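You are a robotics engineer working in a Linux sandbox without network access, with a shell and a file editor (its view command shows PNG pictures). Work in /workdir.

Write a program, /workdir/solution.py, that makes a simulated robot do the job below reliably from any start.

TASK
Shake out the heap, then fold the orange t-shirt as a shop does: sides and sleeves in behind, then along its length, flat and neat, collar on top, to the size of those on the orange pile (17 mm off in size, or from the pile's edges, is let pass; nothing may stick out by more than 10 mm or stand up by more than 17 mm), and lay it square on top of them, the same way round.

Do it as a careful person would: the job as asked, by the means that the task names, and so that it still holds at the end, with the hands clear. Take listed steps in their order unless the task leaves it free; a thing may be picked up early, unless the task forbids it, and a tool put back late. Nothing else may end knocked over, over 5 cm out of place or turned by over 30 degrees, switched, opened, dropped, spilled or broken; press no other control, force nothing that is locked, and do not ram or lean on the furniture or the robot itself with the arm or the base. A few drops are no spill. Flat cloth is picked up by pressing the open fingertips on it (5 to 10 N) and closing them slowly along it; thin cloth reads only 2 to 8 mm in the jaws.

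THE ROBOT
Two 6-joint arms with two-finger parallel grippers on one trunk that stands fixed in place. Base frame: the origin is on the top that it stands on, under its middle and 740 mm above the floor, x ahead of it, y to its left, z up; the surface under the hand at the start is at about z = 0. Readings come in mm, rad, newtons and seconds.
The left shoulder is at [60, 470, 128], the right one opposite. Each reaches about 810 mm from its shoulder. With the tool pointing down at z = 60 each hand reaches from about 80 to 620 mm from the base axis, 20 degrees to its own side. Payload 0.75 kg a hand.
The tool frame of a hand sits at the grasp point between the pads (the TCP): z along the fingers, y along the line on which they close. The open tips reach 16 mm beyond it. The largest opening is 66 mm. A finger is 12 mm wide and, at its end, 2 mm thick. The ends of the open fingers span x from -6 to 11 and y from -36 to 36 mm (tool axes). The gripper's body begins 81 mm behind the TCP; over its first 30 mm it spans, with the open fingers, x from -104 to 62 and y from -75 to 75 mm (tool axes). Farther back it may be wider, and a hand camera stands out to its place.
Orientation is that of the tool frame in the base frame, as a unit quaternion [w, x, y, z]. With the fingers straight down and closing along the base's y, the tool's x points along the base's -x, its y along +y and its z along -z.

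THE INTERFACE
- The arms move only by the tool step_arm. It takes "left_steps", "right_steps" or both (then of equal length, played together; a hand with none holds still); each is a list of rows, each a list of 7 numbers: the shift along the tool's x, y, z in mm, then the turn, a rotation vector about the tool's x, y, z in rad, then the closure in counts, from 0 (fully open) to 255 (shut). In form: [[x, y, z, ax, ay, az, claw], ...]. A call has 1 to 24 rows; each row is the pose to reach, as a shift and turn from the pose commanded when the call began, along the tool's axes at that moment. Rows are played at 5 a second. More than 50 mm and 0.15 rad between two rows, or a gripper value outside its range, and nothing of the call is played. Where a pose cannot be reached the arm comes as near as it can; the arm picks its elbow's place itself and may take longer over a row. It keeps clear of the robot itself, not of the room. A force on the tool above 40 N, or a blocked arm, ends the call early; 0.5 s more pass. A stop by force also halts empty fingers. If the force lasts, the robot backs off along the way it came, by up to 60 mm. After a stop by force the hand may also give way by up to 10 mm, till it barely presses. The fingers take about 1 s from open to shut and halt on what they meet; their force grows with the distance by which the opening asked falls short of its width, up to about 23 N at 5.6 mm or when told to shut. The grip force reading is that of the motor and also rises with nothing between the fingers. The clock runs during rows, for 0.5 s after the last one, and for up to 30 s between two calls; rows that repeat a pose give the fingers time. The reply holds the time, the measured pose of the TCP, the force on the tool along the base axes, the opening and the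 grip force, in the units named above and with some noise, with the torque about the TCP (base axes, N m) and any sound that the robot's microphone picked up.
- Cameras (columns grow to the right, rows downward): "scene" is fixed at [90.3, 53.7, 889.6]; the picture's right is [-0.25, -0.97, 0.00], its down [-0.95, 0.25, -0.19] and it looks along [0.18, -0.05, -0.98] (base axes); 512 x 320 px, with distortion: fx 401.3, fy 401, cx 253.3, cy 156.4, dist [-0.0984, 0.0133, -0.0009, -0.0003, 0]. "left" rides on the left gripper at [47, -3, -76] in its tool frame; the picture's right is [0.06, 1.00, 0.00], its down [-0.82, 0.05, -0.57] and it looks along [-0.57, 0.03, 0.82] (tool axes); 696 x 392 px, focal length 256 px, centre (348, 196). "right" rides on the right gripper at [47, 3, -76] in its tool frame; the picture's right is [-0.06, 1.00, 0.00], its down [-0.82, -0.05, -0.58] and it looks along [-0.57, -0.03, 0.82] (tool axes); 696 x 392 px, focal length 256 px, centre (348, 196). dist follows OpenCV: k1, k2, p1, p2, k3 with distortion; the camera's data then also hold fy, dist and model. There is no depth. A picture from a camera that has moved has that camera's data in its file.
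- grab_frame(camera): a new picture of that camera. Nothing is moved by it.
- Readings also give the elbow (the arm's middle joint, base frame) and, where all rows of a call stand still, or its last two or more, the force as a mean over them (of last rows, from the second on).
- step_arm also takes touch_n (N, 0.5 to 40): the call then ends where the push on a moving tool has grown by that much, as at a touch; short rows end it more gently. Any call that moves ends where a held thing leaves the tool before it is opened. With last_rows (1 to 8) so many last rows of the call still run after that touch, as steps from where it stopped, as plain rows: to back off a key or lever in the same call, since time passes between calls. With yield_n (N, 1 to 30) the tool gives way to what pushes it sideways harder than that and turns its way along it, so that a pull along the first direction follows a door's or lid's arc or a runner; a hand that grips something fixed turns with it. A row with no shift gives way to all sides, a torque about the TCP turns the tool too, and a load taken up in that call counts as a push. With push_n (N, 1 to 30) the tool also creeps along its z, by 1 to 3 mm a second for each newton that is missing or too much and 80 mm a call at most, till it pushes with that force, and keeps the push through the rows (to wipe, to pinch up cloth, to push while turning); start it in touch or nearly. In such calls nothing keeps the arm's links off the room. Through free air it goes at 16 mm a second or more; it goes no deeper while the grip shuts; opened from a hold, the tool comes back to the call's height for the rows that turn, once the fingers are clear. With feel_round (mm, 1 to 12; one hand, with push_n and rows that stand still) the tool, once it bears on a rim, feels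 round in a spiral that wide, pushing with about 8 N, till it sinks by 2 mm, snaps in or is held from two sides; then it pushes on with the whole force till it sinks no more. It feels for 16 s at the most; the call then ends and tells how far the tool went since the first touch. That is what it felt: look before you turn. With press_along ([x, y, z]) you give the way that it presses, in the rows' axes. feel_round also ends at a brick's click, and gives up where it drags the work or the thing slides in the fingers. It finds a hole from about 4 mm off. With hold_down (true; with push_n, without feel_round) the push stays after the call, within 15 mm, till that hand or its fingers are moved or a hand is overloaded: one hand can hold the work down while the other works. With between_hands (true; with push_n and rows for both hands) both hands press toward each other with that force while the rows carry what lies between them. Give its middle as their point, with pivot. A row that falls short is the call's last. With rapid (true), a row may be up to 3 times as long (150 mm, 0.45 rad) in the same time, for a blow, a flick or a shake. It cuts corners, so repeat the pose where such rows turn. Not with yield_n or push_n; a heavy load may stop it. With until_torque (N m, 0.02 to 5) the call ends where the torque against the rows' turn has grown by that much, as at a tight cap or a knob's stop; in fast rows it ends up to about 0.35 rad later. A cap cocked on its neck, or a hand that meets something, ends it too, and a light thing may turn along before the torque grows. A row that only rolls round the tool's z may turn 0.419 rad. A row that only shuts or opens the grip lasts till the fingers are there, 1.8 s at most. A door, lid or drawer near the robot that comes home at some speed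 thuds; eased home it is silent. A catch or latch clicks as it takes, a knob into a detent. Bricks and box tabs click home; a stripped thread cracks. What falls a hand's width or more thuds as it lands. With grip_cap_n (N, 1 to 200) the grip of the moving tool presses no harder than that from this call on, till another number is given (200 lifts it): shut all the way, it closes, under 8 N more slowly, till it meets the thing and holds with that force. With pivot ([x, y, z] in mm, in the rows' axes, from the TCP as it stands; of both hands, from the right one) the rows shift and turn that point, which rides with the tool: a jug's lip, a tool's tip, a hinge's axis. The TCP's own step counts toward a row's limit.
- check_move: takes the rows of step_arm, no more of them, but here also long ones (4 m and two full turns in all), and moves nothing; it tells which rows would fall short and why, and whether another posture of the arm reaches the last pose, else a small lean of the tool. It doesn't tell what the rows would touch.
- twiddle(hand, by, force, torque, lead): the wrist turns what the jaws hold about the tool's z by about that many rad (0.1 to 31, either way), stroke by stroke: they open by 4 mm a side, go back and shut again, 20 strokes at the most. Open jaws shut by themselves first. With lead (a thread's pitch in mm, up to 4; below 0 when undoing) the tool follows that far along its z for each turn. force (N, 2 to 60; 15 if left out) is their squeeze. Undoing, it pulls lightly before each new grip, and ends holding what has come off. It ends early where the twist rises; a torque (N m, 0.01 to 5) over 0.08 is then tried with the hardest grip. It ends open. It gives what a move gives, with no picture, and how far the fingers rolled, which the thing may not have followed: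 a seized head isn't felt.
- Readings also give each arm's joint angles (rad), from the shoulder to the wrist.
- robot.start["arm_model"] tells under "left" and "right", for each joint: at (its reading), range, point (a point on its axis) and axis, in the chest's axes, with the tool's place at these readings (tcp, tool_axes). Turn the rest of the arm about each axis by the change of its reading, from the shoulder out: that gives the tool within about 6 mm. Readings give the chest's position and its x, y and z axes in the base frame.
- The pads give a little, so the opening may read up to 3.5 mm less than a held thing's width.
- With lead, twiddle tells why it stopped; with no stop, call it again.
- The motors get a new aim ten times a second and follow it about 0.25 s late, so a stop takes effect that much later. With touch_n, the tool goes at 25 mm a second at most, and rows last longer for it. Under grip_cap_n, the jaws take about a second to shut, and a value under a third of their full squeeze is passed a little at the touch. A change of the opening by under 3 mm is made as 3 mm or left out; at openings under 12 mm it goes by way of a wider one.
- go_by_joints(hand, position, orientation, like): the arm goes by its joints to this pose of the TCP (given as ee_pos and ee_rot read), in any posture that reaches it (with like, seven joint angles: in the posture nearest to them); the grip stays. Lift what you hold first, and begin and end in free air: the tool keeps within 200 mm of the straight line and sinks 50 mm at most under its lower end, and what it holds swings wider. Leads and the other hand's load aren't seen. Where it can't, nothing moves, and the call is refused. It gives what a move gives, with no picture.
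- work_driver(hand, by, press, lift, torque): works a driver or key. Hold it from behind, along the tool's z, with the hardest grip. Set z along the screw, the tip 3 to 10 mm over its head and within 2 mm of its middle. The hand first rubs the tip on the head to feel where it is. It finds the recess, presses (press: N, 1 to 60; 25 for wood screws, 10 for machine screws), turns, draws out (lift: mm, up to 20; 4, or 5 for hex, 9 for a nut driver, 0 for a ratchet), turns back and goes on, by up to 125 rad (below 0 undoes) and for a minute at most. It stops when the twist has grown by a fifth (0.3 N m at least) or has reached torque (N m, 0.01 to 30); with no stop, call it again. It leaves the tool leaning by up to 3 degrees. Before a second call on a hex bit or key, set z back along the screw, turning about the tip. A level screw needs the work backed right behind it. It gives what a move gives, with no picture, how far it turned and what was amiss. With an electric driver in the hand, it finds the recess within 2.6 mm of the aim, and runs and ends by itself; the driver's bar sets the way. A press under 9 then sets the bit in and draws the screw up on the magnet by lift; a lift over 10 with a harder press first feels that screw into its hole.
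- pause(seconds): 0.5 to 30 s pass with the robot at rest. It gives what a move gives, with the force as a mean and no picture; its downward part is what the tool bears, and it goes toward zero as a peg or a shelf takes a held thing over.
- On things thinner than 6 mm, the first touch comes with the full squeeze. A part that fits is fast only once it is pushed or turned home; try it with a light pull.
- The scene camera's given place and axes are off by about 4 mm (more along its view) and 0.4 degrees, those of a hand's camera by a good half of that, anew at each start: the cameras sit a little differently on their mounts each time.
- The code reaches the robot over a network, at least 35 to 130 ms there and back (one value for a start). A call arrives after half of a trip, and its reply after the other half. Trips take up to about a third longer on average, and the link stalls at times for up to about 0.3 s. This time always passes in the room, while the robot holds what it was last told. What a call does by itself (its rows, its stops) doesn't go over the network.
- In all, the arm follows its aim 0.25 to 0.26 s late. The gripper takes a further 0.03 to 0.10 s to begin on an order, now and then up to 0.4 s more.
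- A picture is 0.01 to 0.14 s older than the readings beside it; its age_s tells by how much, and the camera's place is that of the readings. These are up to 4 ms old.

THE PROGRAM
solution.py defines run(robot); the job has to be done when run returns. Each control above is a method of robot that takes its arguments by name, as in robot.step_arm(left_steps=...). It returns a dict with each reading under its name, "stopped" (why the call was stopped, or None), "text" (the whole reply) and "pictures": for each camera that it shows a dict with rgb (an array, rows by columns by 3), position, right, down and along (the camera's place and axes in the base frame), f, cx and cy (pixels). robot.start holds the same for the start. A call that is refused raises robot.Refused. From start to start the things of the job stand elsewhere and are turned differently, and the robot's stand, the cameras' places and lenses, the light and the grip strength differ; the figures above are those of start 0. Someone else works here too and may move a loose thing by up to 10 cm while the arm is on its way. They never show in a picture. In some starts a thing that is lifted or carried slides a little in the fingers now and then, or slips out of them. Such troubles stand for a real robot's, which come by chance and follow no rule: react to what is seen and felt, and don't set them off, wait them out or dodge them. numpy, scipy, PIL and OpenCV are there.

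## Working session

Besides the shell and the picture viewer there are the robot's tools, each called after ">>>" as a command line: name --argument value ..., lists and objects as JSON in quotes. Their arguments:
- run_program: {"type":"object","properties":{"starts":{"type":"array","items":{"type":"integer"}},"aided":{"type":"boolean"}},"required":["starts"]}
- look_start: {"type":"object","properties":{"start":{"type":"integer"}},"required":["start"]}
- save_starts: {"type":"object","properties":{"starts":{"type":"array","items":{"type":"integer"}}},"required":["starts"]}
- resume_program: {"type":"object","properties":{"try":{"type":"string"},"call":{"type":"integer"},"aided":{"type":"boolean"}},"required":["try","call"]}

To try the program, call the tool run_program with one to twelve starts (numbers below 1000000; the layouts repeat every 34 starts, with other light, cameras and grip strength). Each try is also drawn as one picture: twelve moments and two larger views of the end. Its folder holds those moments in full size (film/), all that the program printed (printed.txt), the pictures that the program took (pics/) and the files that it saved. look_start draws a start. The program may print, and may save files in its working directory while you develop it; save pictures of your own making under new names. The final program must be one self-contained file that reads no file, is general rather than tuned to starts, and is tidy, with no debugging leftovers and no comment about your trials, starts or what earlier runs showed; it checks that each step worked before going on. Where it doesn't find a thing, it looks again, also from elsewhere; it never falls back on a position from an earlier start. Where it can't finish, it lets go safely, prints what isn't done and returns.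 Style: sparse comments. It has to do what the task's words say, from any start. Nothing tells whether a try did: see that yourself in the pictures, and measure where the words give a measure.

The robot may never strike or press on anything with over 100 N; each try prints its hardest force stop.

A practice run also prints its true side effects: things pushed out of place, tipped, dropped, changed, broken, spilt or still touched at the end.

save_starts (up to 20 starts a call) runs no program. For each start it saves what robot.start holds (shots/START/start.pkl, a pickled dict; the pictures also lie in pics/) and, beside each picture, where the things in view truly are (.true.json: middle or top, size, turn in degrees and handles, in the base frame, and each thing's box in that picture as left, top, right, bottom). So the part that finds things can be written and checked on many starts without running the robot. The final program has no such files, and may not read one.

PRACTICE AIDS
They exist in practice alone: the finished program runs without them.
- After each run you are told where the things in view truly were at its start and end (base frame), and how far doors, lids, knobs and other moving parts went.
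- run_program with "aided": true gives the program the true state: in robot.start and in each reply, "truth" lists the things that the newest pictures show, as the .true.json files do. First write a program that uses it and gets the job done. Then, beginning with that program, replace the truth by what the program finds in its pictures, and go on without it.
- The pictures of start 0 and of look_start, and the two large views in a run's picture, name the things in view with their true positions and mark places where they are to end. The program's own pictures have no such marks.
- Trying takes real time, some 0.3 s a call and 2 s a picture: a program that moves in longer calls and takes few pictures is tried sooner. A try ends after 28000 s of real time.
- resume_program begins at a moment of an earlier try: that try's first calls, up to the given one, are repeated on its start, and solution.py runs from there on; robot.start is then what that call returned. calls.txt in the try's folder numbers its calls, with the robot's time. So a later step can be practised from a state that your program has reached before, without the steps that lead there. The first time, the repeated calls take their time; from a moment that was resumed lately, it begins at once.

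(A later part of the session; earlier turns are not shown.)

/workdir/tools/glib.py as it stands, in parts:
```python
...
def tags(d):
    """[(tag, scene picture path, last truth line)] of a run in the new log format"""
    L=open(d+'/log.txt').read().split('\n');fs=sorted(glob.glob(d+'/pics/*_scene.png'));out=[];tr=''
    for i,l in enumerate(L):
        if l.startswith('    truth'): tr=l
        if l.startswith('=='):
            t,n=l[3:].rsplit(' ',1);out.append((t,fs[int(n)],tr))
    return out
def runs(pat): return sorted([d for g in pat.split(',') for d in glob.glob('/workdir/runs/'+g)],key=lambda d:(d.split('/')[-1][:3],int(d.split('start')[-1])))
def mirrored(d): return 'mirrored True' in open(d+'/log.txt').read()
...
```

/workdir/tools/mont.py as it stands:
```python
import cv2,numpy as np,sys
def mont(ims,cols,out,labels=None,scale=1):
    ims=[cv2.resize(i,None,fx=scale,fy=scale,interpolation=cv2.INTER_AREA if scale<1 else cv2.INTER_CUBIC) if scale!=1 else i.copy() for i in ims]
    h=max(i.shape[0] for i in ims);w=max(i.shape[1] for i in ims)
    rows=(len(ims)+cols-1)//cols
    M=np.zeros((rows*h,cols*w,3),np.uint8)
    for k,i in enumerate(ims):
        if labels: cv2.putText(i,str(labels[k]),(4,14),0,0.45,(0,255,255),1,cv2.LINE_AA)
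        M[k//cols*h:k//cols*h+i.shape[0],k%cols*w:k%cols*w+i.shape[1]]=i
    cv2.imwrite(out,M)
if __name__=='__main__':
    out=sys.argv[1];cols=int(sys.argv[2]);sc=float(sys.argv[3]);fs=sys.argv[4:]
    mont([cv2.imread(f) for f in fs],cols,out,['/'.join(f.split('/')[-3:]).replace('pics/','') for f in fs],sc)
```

View /workdir/view/a.png

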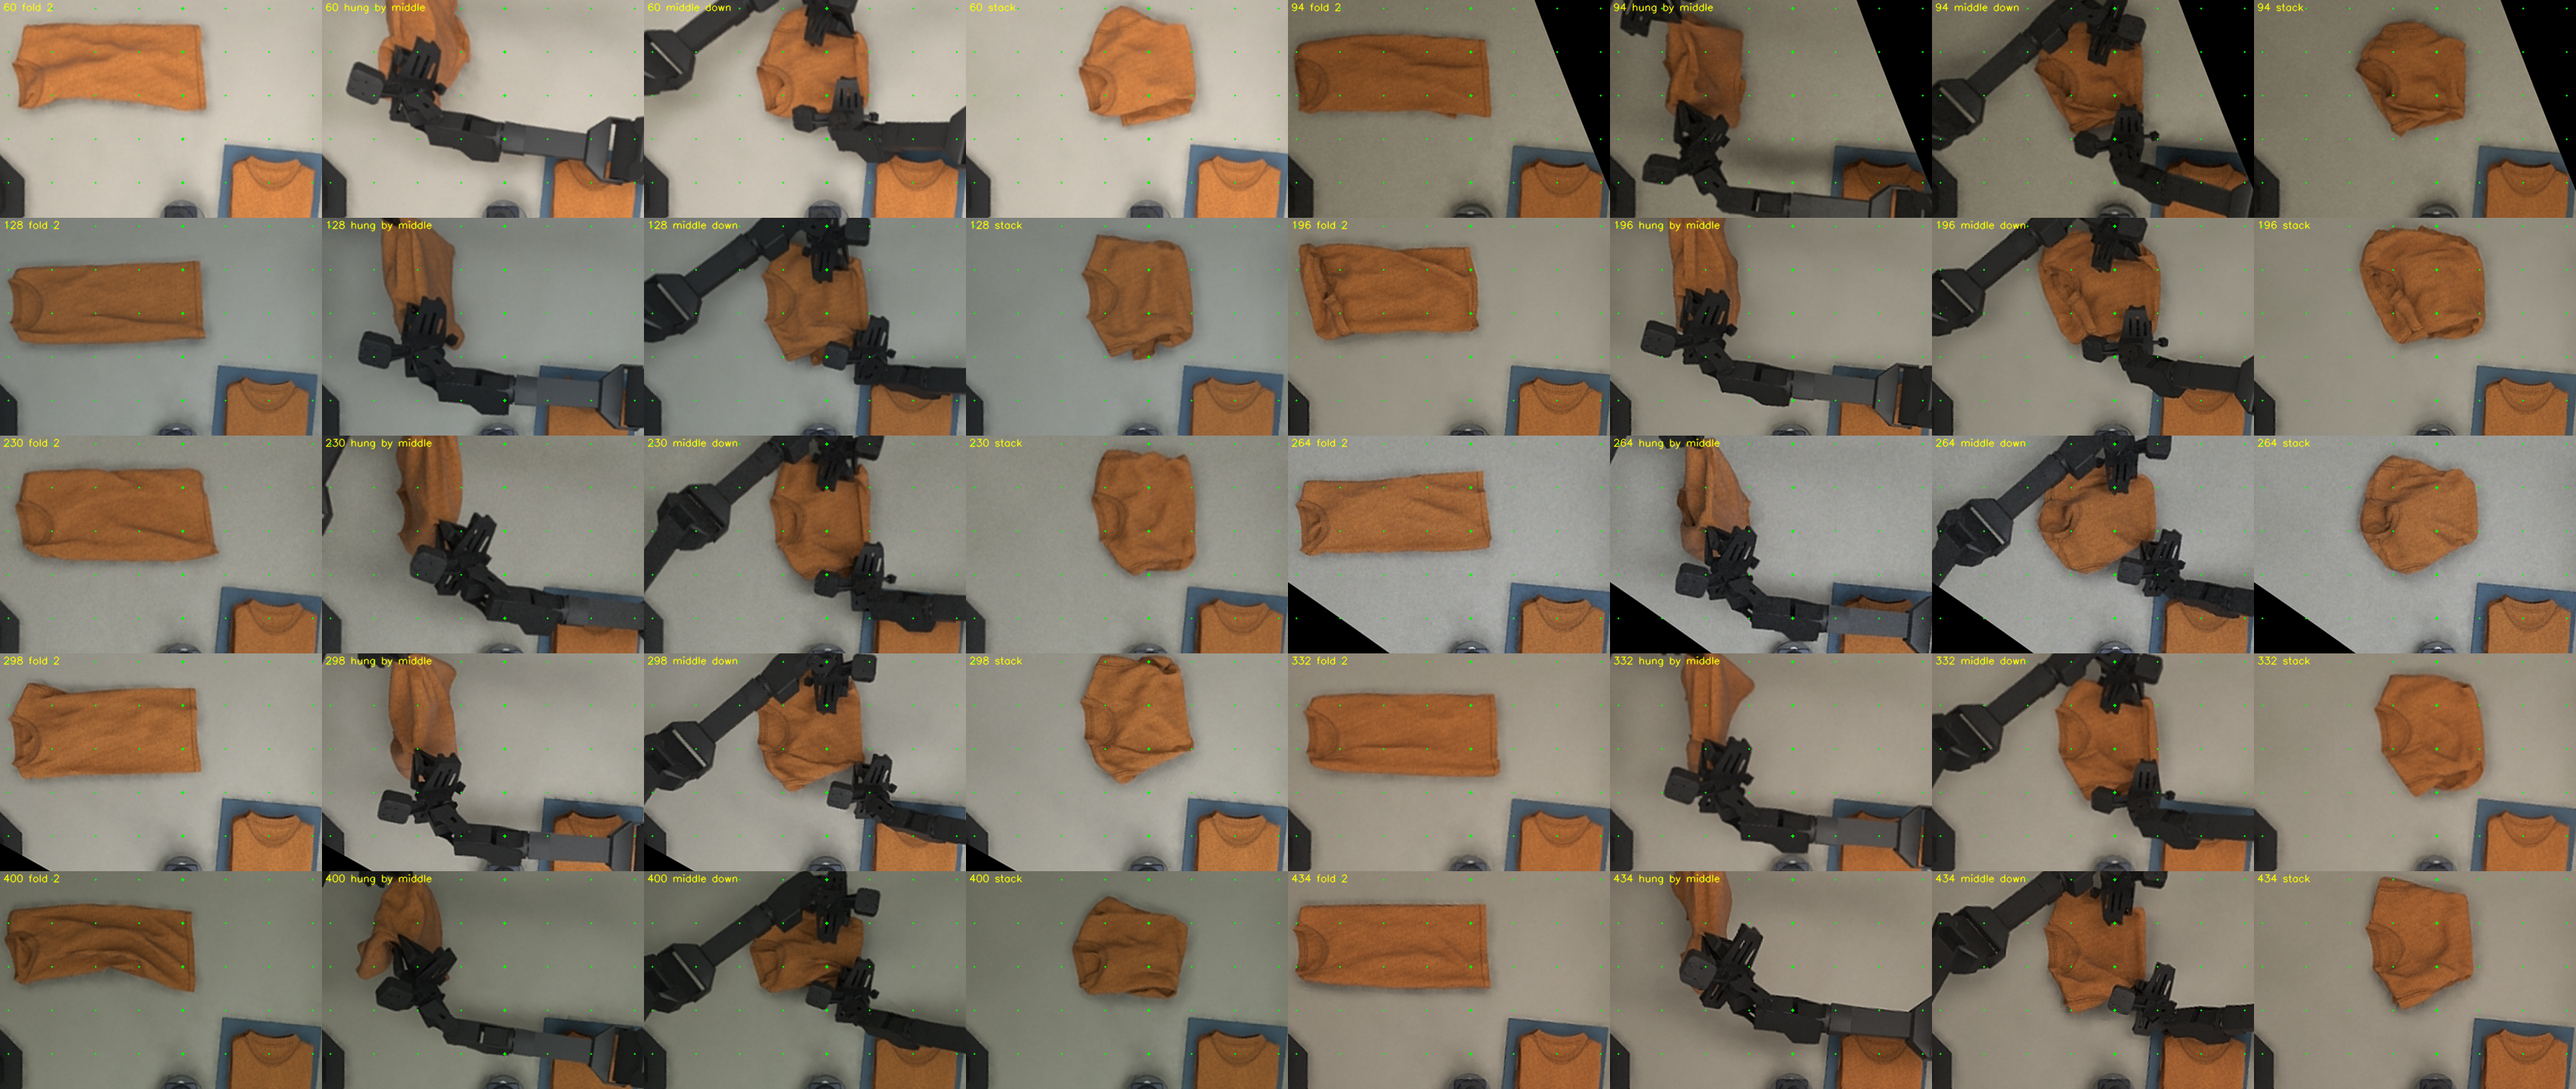

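```bash
cd /workdir && cat tools/sightv.py | head -40; python3 - <<'E'
import sys; sys.path.insert(0,'tools')
from mont import mont; import glib,cv2,glob,numpy as np
ims=[];lab=[]
for d in glib.runs('029_*')[:11]:
    T=glib.tags(d);fs=sorted(glob.glob(d+'/pics/*.png'));L='right' if glib.mirrored(d) else 'left';R='left' if glib.mirrored(d) else 'right'
    i=fs.index([f for t,f,_ in T if t=='stack'][-1]);j=fs.index([f for t,f,_ in T if t=='landed'][-1])
    for f,t in ((fs[i-1],'sight'),(fs[j+1],'landed L'),(fs[j+2],'landed R')):
        ims.append(cv2.resize(cv2.imread(f),None,fx=.62,fy=.62,interpolation=cv2.INTER_AREA));lab.append(d[-3:]+' '+t+' '+f.split('_')[-1][:1])
mont(ims,6,'view/a.png',lab)
E
```

```text
import sys; sys.path.insert(0,'/workdir/tools')
import glib,numpy as np,re,glob,cv2,json
from mont import mont
S=glib.build()
ims=[];lab=[]
for d in glib.runs(sys.argv[1]):
    L=open(d+'/log.txt').read()
    if 'sight left' not in L: continue
    mir=glib.mirrored(d)
    stack=[f for t,f,_ in glib.tags(d) if t=='stack'][0]
    fs=sorted(glob.glob(d+'/pics/*.png'));k=fs.index(stack)
    hs=[f for f in fs[:k] if 'scene' not in f][-2:]
    nums=lambda s:[float(x) for x in re.findall(r'-?\d+\.?\d*',s)]
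    p=nums(re.findall(r'pile hand.*',L)[-1])
    pile=S.Frame(p[3:5],p[5]) if p[6]>0.5 else S.Frame(p[:2],p[2])
    for h,f in zip(('left','right'),hs):
        q=nums(re.search('sight '+h+'.*',L).group(0));tip=np.array(q[:2])
        c=glib.cam(f,mir);pic=S.Picture(c)
        F=S.fit_pile(pic,pile,tip)[0]
        im=c['rgb'][...,::-1].copy()
        def draw(F,size,z,col):
            a,b=size[1]/2,size[0]/2;C=np.array([(-a,-b),(a,-b),(a,b),(-a,b),(-a,-b)])
            C=np.concatenate([np.linspace(x,y,40) for x,y in zip(C,C[1:])]);P=F.at(*C.T);P=np.c_[P,np.full(len(P),z)]
            ok=(P-c['position'])@c['along']>15
            for u in S.project(c,P[ok]): cv2.circle(im,tuple(np.round(u).astype(int).clip(-999,9999).tolist()),1,col,-1)
        draw(F,S.PILE,41,(0,255,0));draw(F,S.PILE,19,(0,160,0));draw(F,S.BOARD,8,(255,0,0));draw(pile,S.PILE,41,(0,0,255))
        ims.append(im);lab.append(d.split('start')[-1]+' '+h+' '+str(q[3:]))
mont(ims,4,'/workdir/view/a.png',lab)
```

View /workdir/view/a.png

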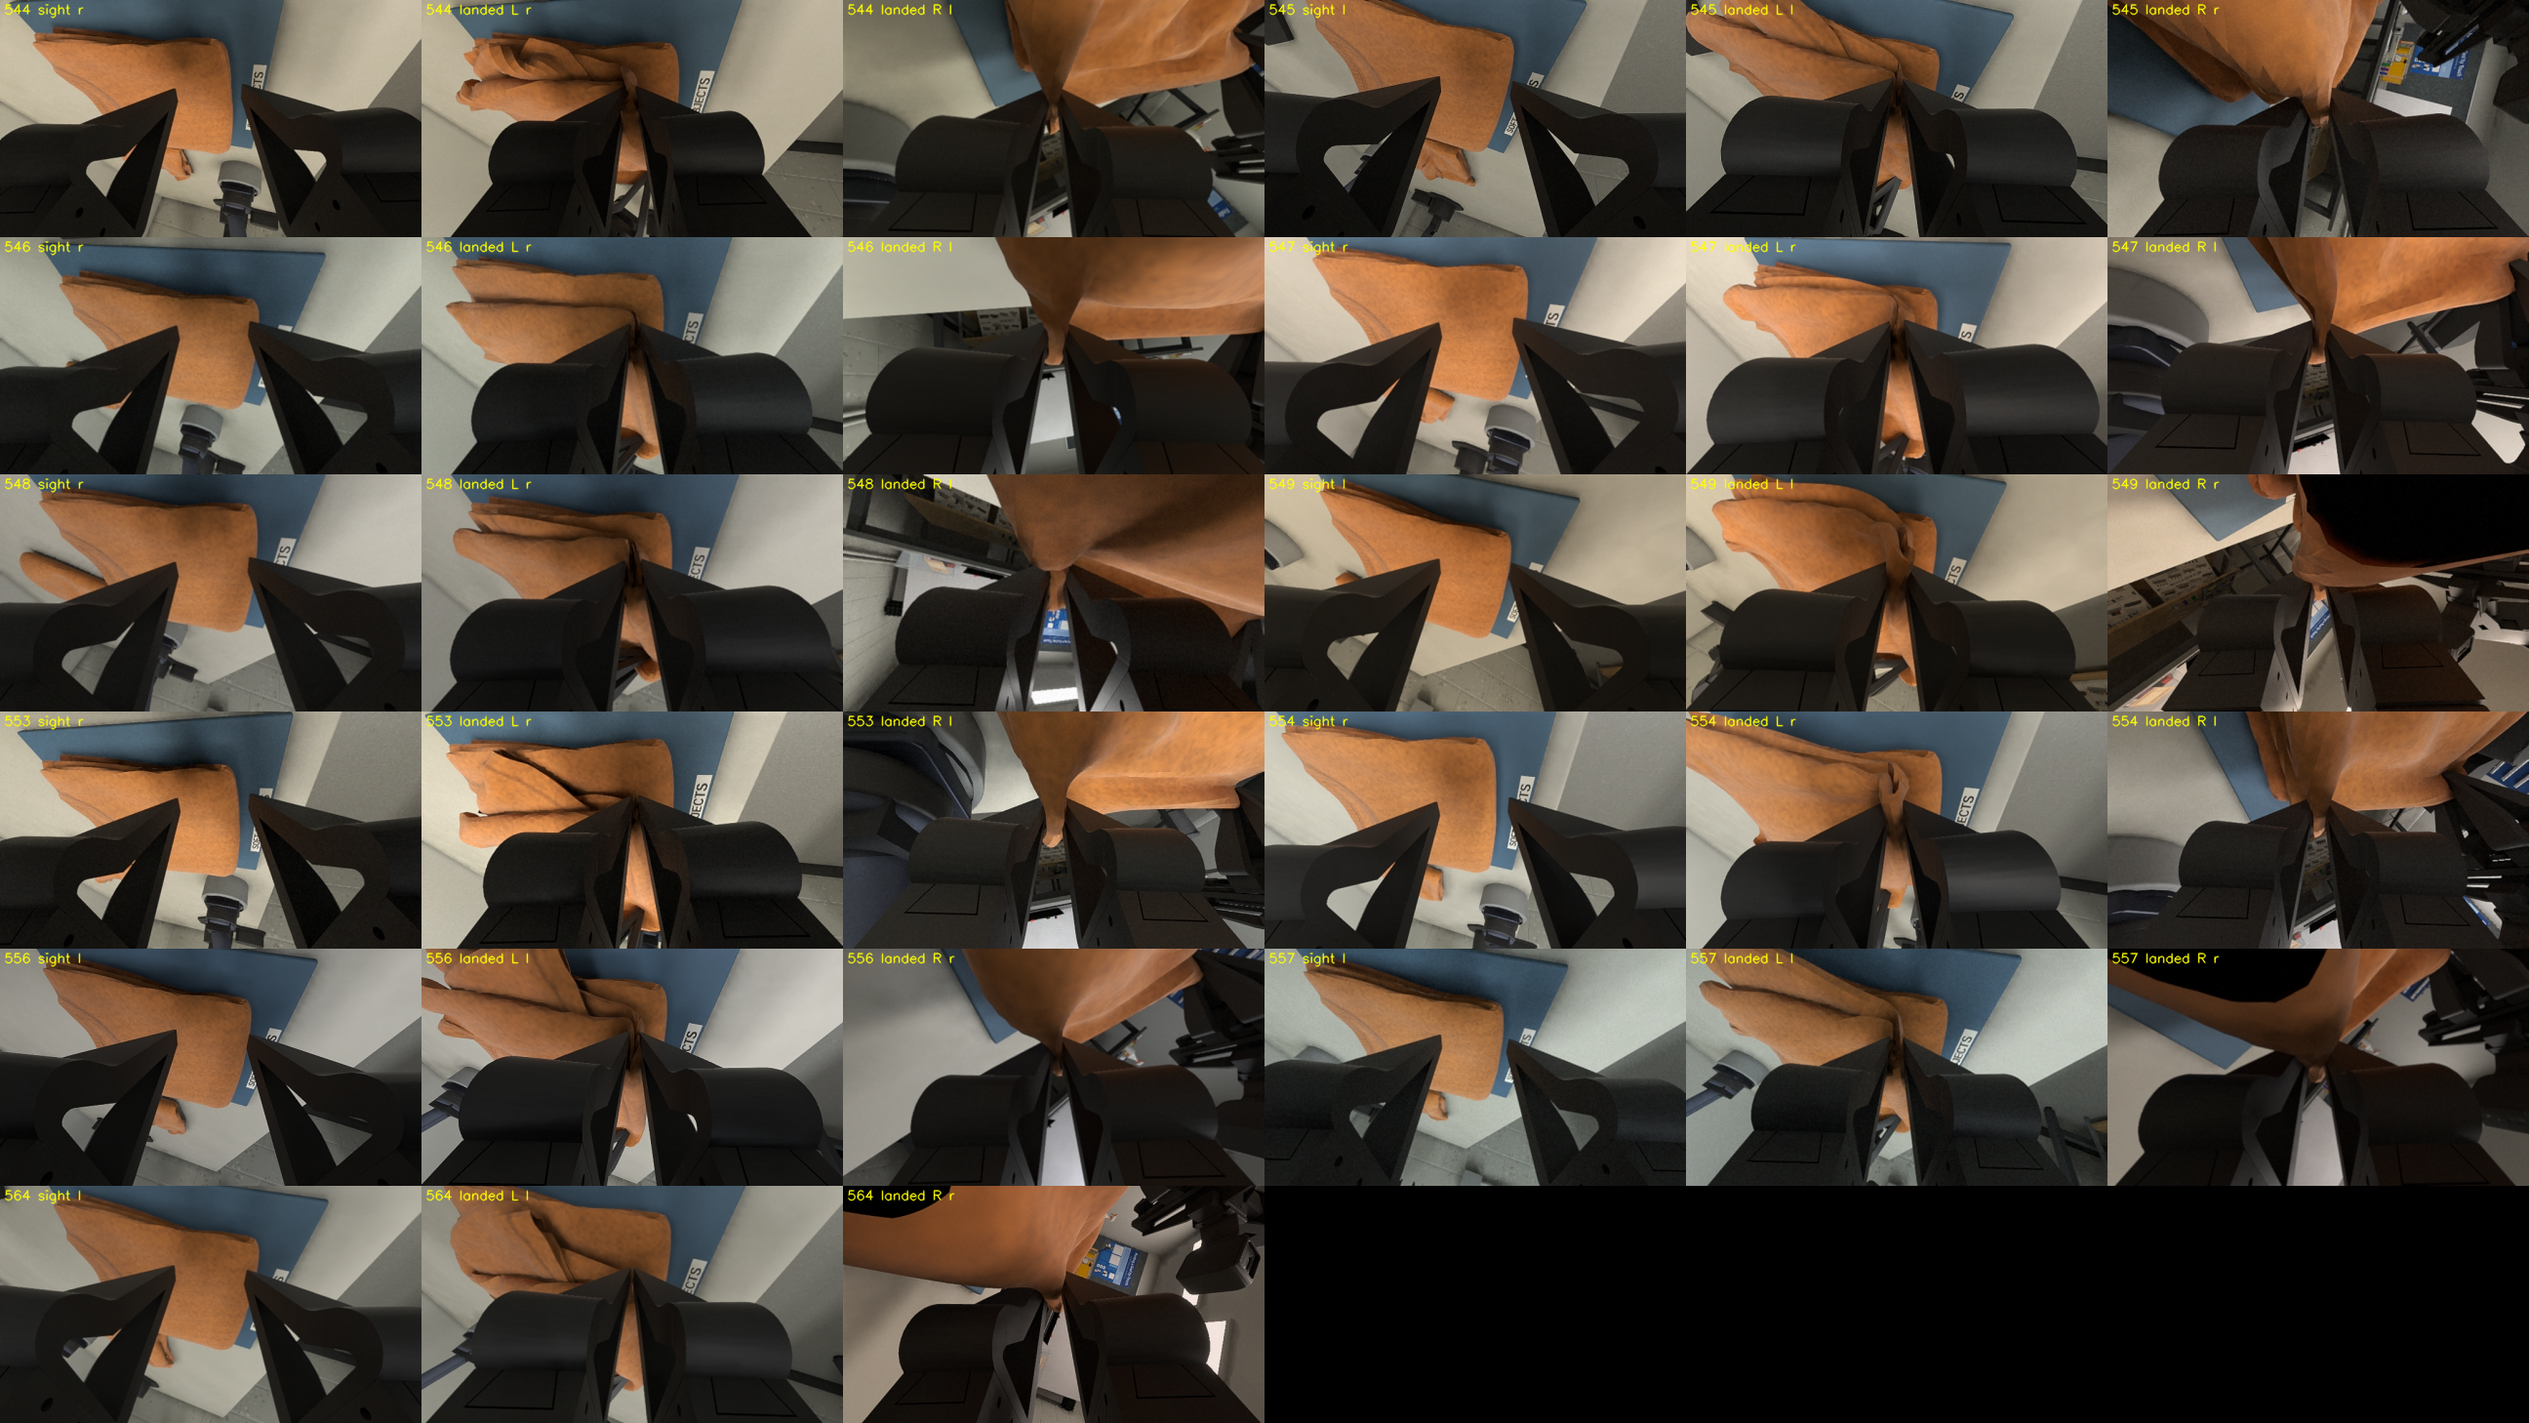

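```bash
cd /workdir && wc -l g/*.py && cat g/z_variants.txt && cat g/a_core.py g/z_debug.py
```

```text
  220 g/a_core.py
  161 g/b_see.py
  145 g/c_find.py
  147 g/d_plan.py
  173 g/e_hands.py
  510 g/f_job.py
   72 g/z_debug.py
 1428 total
VARIANTS = [{'axle': 140.0}, {'axle': 140.0, 'hem': 5}, {'axle': 160.0, 'hem': 5}, {'axle': 160.0}, {'axle': 175.0}, {'axle': 160.0}, {'axle': 140.0, 'hem': 5}, {'axle': 160.0}, {'axle': 140.0}, {'axle': 160.0, 'hem': 5}, {'axle': 140.0}, {'axle': 160.0}]
IDS = {26994: 0, 32023: 1, 30716: 2, 27702: 3, 26711: 4, 28005: 5, 26665: 6, 25174: 7, 30973: 8, 26205: 9, 29179: 10, 31625: 11}
"""Shakes out a t-shirt, folds it as a shop does and lays it on the pile. Lengths in mm, angles in rad."""
import contextlib
import itertools
import math
import re

import cv2
import numpy as np
from scipy.spatial.transform import Rotation

HANDS = ("left", "right")
SIDE = {"left": 1, "right": -1}
SHOULDER = {"left": np.array([60.0, 470.0, 128.0]), "right": np.array([60.0, -470.0, 128.0])}
MAST_TOP = np.array([-140.0, 0.0, 680.0])
X, Y = np.eye(2)
DOWN = np.diag([-1.0, 1.0, -1.0])
OPEN, SHUT = 0, 255
TIP = 16.0
EYE = np.array([47.0, 0.0, -92.0])
# The gripper and wrist as balls, in tool axes from the fingertips.
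BALLS = np.array([(0, 57, -112), (0, -57, -112), (-80, 0, -120), (-80, 0, -152), (40, 0, -100), (0, 0, -120), (0, 0, -170), (0, 0, -216)], float)
RADII = np.array([24, 24, 29, 30, 24, 40, 40, 42], float)

# Landmarks of the flat shirt as (from the hem, from the centre line).
HEM, ARMPIT, CUFF_LOW, CUFF, SEAM, COLLAR, NAPE = np.array(
    [(0, 154), (250, 150), (238, 180), (305, 232), (385, 150), (430, 58), (414, 0)], float)
# Length and width of a folded shirt, of the pile's outline without the collar's points, and of the board under it.
FOLDED, PILE, BOARD = np.array([(229, 189), (212, 178), (280, 230)], float)
PILE_TOP = 50.0
# The size folded to, and how far from the fold a folded shirt turns when it is towed by that.
LENGTH, WIDTH, AXLE = 226.0, 182.0, 160.0


class Failed(Exception):
    pass


def vec(*a):
    return np.array(a, float)


def xyz(p, z):
    return vec(p[0], p[1], z)


def norm(v):
    return np.linalg.norm(v, axis=-1)


def unit(v):
    return v / max(norm(v), 1e-9)


def wrap(a):
    return (a + math.pi) % (2 * math.pi) - math.pi


def heading(a):
    return np.stack([np.cos(a), np.sin(a)], -1)


def angle_of(v):
    return np.arctan2(v[..., 1], v[..., 0])


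def left_of(u):
    return np.stack([-u[..., 1], u[..., 0]], -1)


def turned(v, angle):
    return math.cos(angle) * v + math.sin(angle) * left_of(v)


def counts(width):
    return SHUT * (1 - width / 66)


def spin(axes, *angles):
    angles = np.stack(np.broadcast_arrays(*angles), -1)
    return Rotation.from_euler(axes, angles.reshape(-1, len(axes))).as_matrix().reshape(*angles.shape[:-1], 3, 3)


def tool(yaw, pitch=0.0):
    """Tool axes facing `yaw`, jaws closing across it, the fingers swung forward by `pitch`."""
    return spin("ZY", yaw, -pitch) @ DOWN


def edge_tool(yaw, facing, lean, pitch=0.0):
    """Jaws closing along `yaw`, the fingers leaning that way; facing +1 faces to the right of it."""
    return spin("ZY", yaw, -lean) @ tool(-facing * math.pi / 2, pitch)


def swung(R, toward, angle):
    """The tool axes R with the fingers swung toward a level direction."""
    return Rotation.from_rotvec(angle * vec(toward[1], -toward[0], 0)).as_matrix() @ R


def turn_between(a, b):
    return Rotation.from_matrix(a.T @ b).as_rotvec()


class Frame:
    """Table axes: v points along `yaw`, u to the left of it."""

    def __init__(self, origin, yaw):
        self.origin, self.yaw = np.asarray(origin, float), yaw
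        self.v = heading(yaw)
        self.u = left_of(self.v)

    def at(self, s, t):
        return self.origin + np.multiply.outer(s, self.u) + np.multiply.outer(t, self.v)

    def of(self, p):
        return (p - self.origin) @ self.u, (p - self.origin) @ self.v

    def moved(self, s, t=0.0, turn=0.0):
        return Frame(self.origin + np.asarray(s)[..., None] * self.u + np.asarray(t)[..., None] * self.v, self.yaw + turn)

    def ways(self, ways):
        """Fingertips and tool axes given in this frame's axes, in the base's."""
        tips, R, cost = ways
        Q = spin("ZY", self.yaw, 0)[..., None, :, :]
        return (Q @ tips[..., None])[..., 0] + (self.origin @ np.eye(2, 3))[..., None, :], Q @ R, cost


class Pose:
    """Where the fingertips are, the tool's axes and the closure."""

    def __init__(self, tip, R, grip=SHUT):
        self.tip, self.R, self.grip = np.array(tip, float), np.array(R, float), grip

    def but(self, by=(0, 0, 0), grip=None):
        return Pose(self.tip + by, self.R, self.grip if grip is None else grip)

    def toward(self, other, t):
        R = self.R @ Rotation.from_rotvec(t * turn_between(self.R, other.R)).as_matrix()
        return Pose(self.tip + t * (other.tip - self.tip), R, self.grip + t * (other.grip - self.grip))

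    @property
    def tcp(self):
        return self.tip - TIP * self.R[:, 2]


class Arms:
    """Base-frame motion on top of step_arm. When mirrored, left and right swap in all that is read and sent."""

    def __init__(self, robot):
        self.robot, self.now = robot, robot.start
        self.flip, self.name = vec(1, 1, 1), {h: h for h in HANDS}
        self.cmd = {h: self.measured(h, OPEN if self.opening(h) > 30 else SHUT) for h in HANDS}

    def mirror(self):
        m = vec(1, -1, 1)
        other = dict(zip(HANDS, HANDS[::-1]))
        self.flip, self.name = self.flip * m, {h: self.name[other[h]] for h in HANDS}
        self.cmd = {other[h]: Pose(P.tip * m, P.R * np.outer(m, m), P.grip) for h, P in self.cmd.items()}

    def read(self, h, what):
        return np.array(self.now[f"{self.name[h]}_{what}"], float)

    def measured(self, h, grip=SHUT):
        R = Rotation.from_quat(np.roll(self.read(h, "ee_rot"), -1)).as_matrix() * np.outer(self.flip, self.flip)
        return Pose(self.read(h, "ee_pos") * self.flip + TIP * R[:, 2], R, grip)

    def tip(self, h):
        return self.measured(h).tip

    def force(self, h):
        return self.read(h, "force") * self.flip

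    def opening(self, h):
        return float(self.read(h, "opening"))

    def picture(self, camera):
        camera = self.name.get(camera, camera)
        cam = dict(self.robot.grab_frame(camera=camera)["pictures"][camera])
        return {**cam, **{k: np.array(cam[k], float) * self.flip for k in ("position", "right", "down", "along")}}

    def rows(self, legs, step, turn):
        """Cuts legs ({hand: Pose}, with an optional least row count "n") into rows."""
        hands = [h for h in HANDS if any(h in leg for leg in legs)]
        at, rows = {h: self.cmd[h] for h in hands}, []
        for leg in legs:
            to = {h: leg.get(h, at[h]) for h in hands}
            n = max([leg.get("n", 1)] + [math.ceil(max(
                norm(to[h].tcp - at[h].tcp) / step, norm(turn_between(at[h].R, to[h].R)) / turn) - 1e-6) for h in hands])
            rows += [{h: at[h].toward(to[h], (k + 1) / n) for h in hands} for k in range(n)]
            at = to
        return rows

    def go(self, *legs, **options):
        """Plays the legs; False if the arms were stopped or fell short."""
        step, turn = (135, 0.4) if options.get("rapid") else (44, 0.135)
        rows = [{h: within_reach(h, P) for h, P in row.items()} for row in self.rows(legs, step, turn)]
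        rows = self.rows(rows, step + 4, turn + 0.01)
        return all(self.play(rows[k:k + 24], **options) for k in range(0, len(rows), 24))

    def play(self, rows, **options):
        steps = {}
        for h in rows[0]:
            c = self.cmd[h]
            steps[self.name[h] + "_steps"] = [
                [*map(float, c.R.T @ (r[h].tcp - c.tcp) * self.flip),
                 *map(float, turn_between(c.R, r[h].R) * self.flip * self.flip[1]), int(round(r[h].grip))] for r in rows]
        way = options.get("press_along", vec(0, 0, 1))
        if "press_along" in options:
            options["press_along"] = [float(v) for v in way * self.flip]
        self.now = self.robot.step_arm(**steps, **options)
        stopped, text = self.now["stopped"], self.now["text"]
        short = [int(k) for k in re.findall(r"out of reach[^\n]*?row (\d+)", text)]
        for h in rows[0]:
            last = rows[min(short) - 1 if short else -1][h]
            if stopped or self.name[h] + " hand out of reach" in text:
                last = self.measured(h, last.grip)
            elif "push_n" in options:
                down = last.R @ way
                last = last.but(by=down * (self.tip(h)[2] - 9 - last.tip[2]) / down[2])
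            self.cmd[h] = last
        trace(self, rows, options)  # DEBUG
        return not (stopped or short)


import json
import time

T0 = time.time()
VAR = {"width": 56, "inset": 17, "open": 28, "free": 36, "cuff": 10, "sleeve": (26, 12), "roll": 26, "arc": 1.5, "high": 130, "climb": 1.0, "askew": 60, "rounds": 4, "cap": 175, "axle": 160.0, "hem": 12, "line": 0,
       "angle": math.pi / 2, "corner": 24, "bite": 56, "seam": 50, "loft": 0.8, "flip": 0.7, "apart": 4, "tuck": 0.6, "taut": 2, "land": 19}
VARIANTS = []
JOB = []


def log(*a):
    with open("log.txt", "a") as f:
        print(*a, file=f)


def tag(name):
    log("==", name, JOB[1])
    if name in ("heap", "dropped", "flat") and JOB[0].now["time"] > VAR["cap"]:
        raise TimeoutError


def snap(job, name, *cams):
    job.picture("scene")
    tag(name)
    for cam in cams:
        job.picture(cam)


def begin(robot, job):
    JOB[:] = job, 0
    picture = job.picture

    def counted(camera):
        JOB[1] += camera == "scene"
        return picture(camera)
    job.picture = counted
    if VARIANTS:
        seed = int(np.asarray(robot.start["pictures"]["scene"]["position"]).dot([7, 13, 29]))
        VAR.update(VARIANTS[IDS.get(seed, seed) % len(VARIANTS)])
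    globals()["AXLE"] = VAR["axle"]
    log("VAR", VAR)


def trace(arms, rows, options):
    n = arms.now
    s = f"[t={n['time']:.1f} r={time.time()-T0:.0f}] {len(rows)}r {[k for k in options] or ''}"
    for h in rows[0]:
        w = rows[-1][h].tip
        s += f" | {h[0]} {np.round(w).astype(int).tolist()} e{np.round(arms.tip(h)-w).astype(int).tolist()} op {arms.opening(h)} F{np.round(arms.force(h)).astype(int).tolist()}"
    log(s.replace(", ", ","))
    at = [{h: r.get(h, arms.cmd[h]) for h in HANDS} for r in rows]
    P = {h: (np.array([r[h].tip for r in at]), np.array([r[h].R for r in at])) for h in HANDS}
    m = {h: arms.room.margin(h, *P[h]) for h in rows[0]}
    m["gap"] = gap(*P.values())
    for k, v in m.items():
        if v.min() < 2:
            log("    TIGHT", k, round(v.min()), "row", v.argmin(), [at[v.argmin()][h].tip.round().tolist() for h in HANDS if k in (h, "gap")])
    for line in n["text"].split("\n"):
        if line and not line.startswith(("left_", "right_", "time", "chest", "left joints", "right joints")):
            log("    !", line)
    for t in n.get("truth") or []:
        if t["name"] == "orange t-shirt":
            log("    truth", str((np.array(t["own_corners"] + [t["neck"]]) * arms.flip).astype(int).tolist()).replace(" ", ""), "open", t["lies_open"], "top", t["top_z"])
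    rec = {k: v for k, v in n.items() if k not in ("pictures", "text")}
    rec["cmd"] = {h: [arms.cmd[h].tip.tolist(), arms.cmd[h].R.tolist(), arms.cmd[h].grip] for h in HANDS}
    with open("data.jsonl", "a") as f:
        f.write(json.dumps(rec, default=lambda o: np.asarray(o).tolist()) + "\n")


IDS = {}
```

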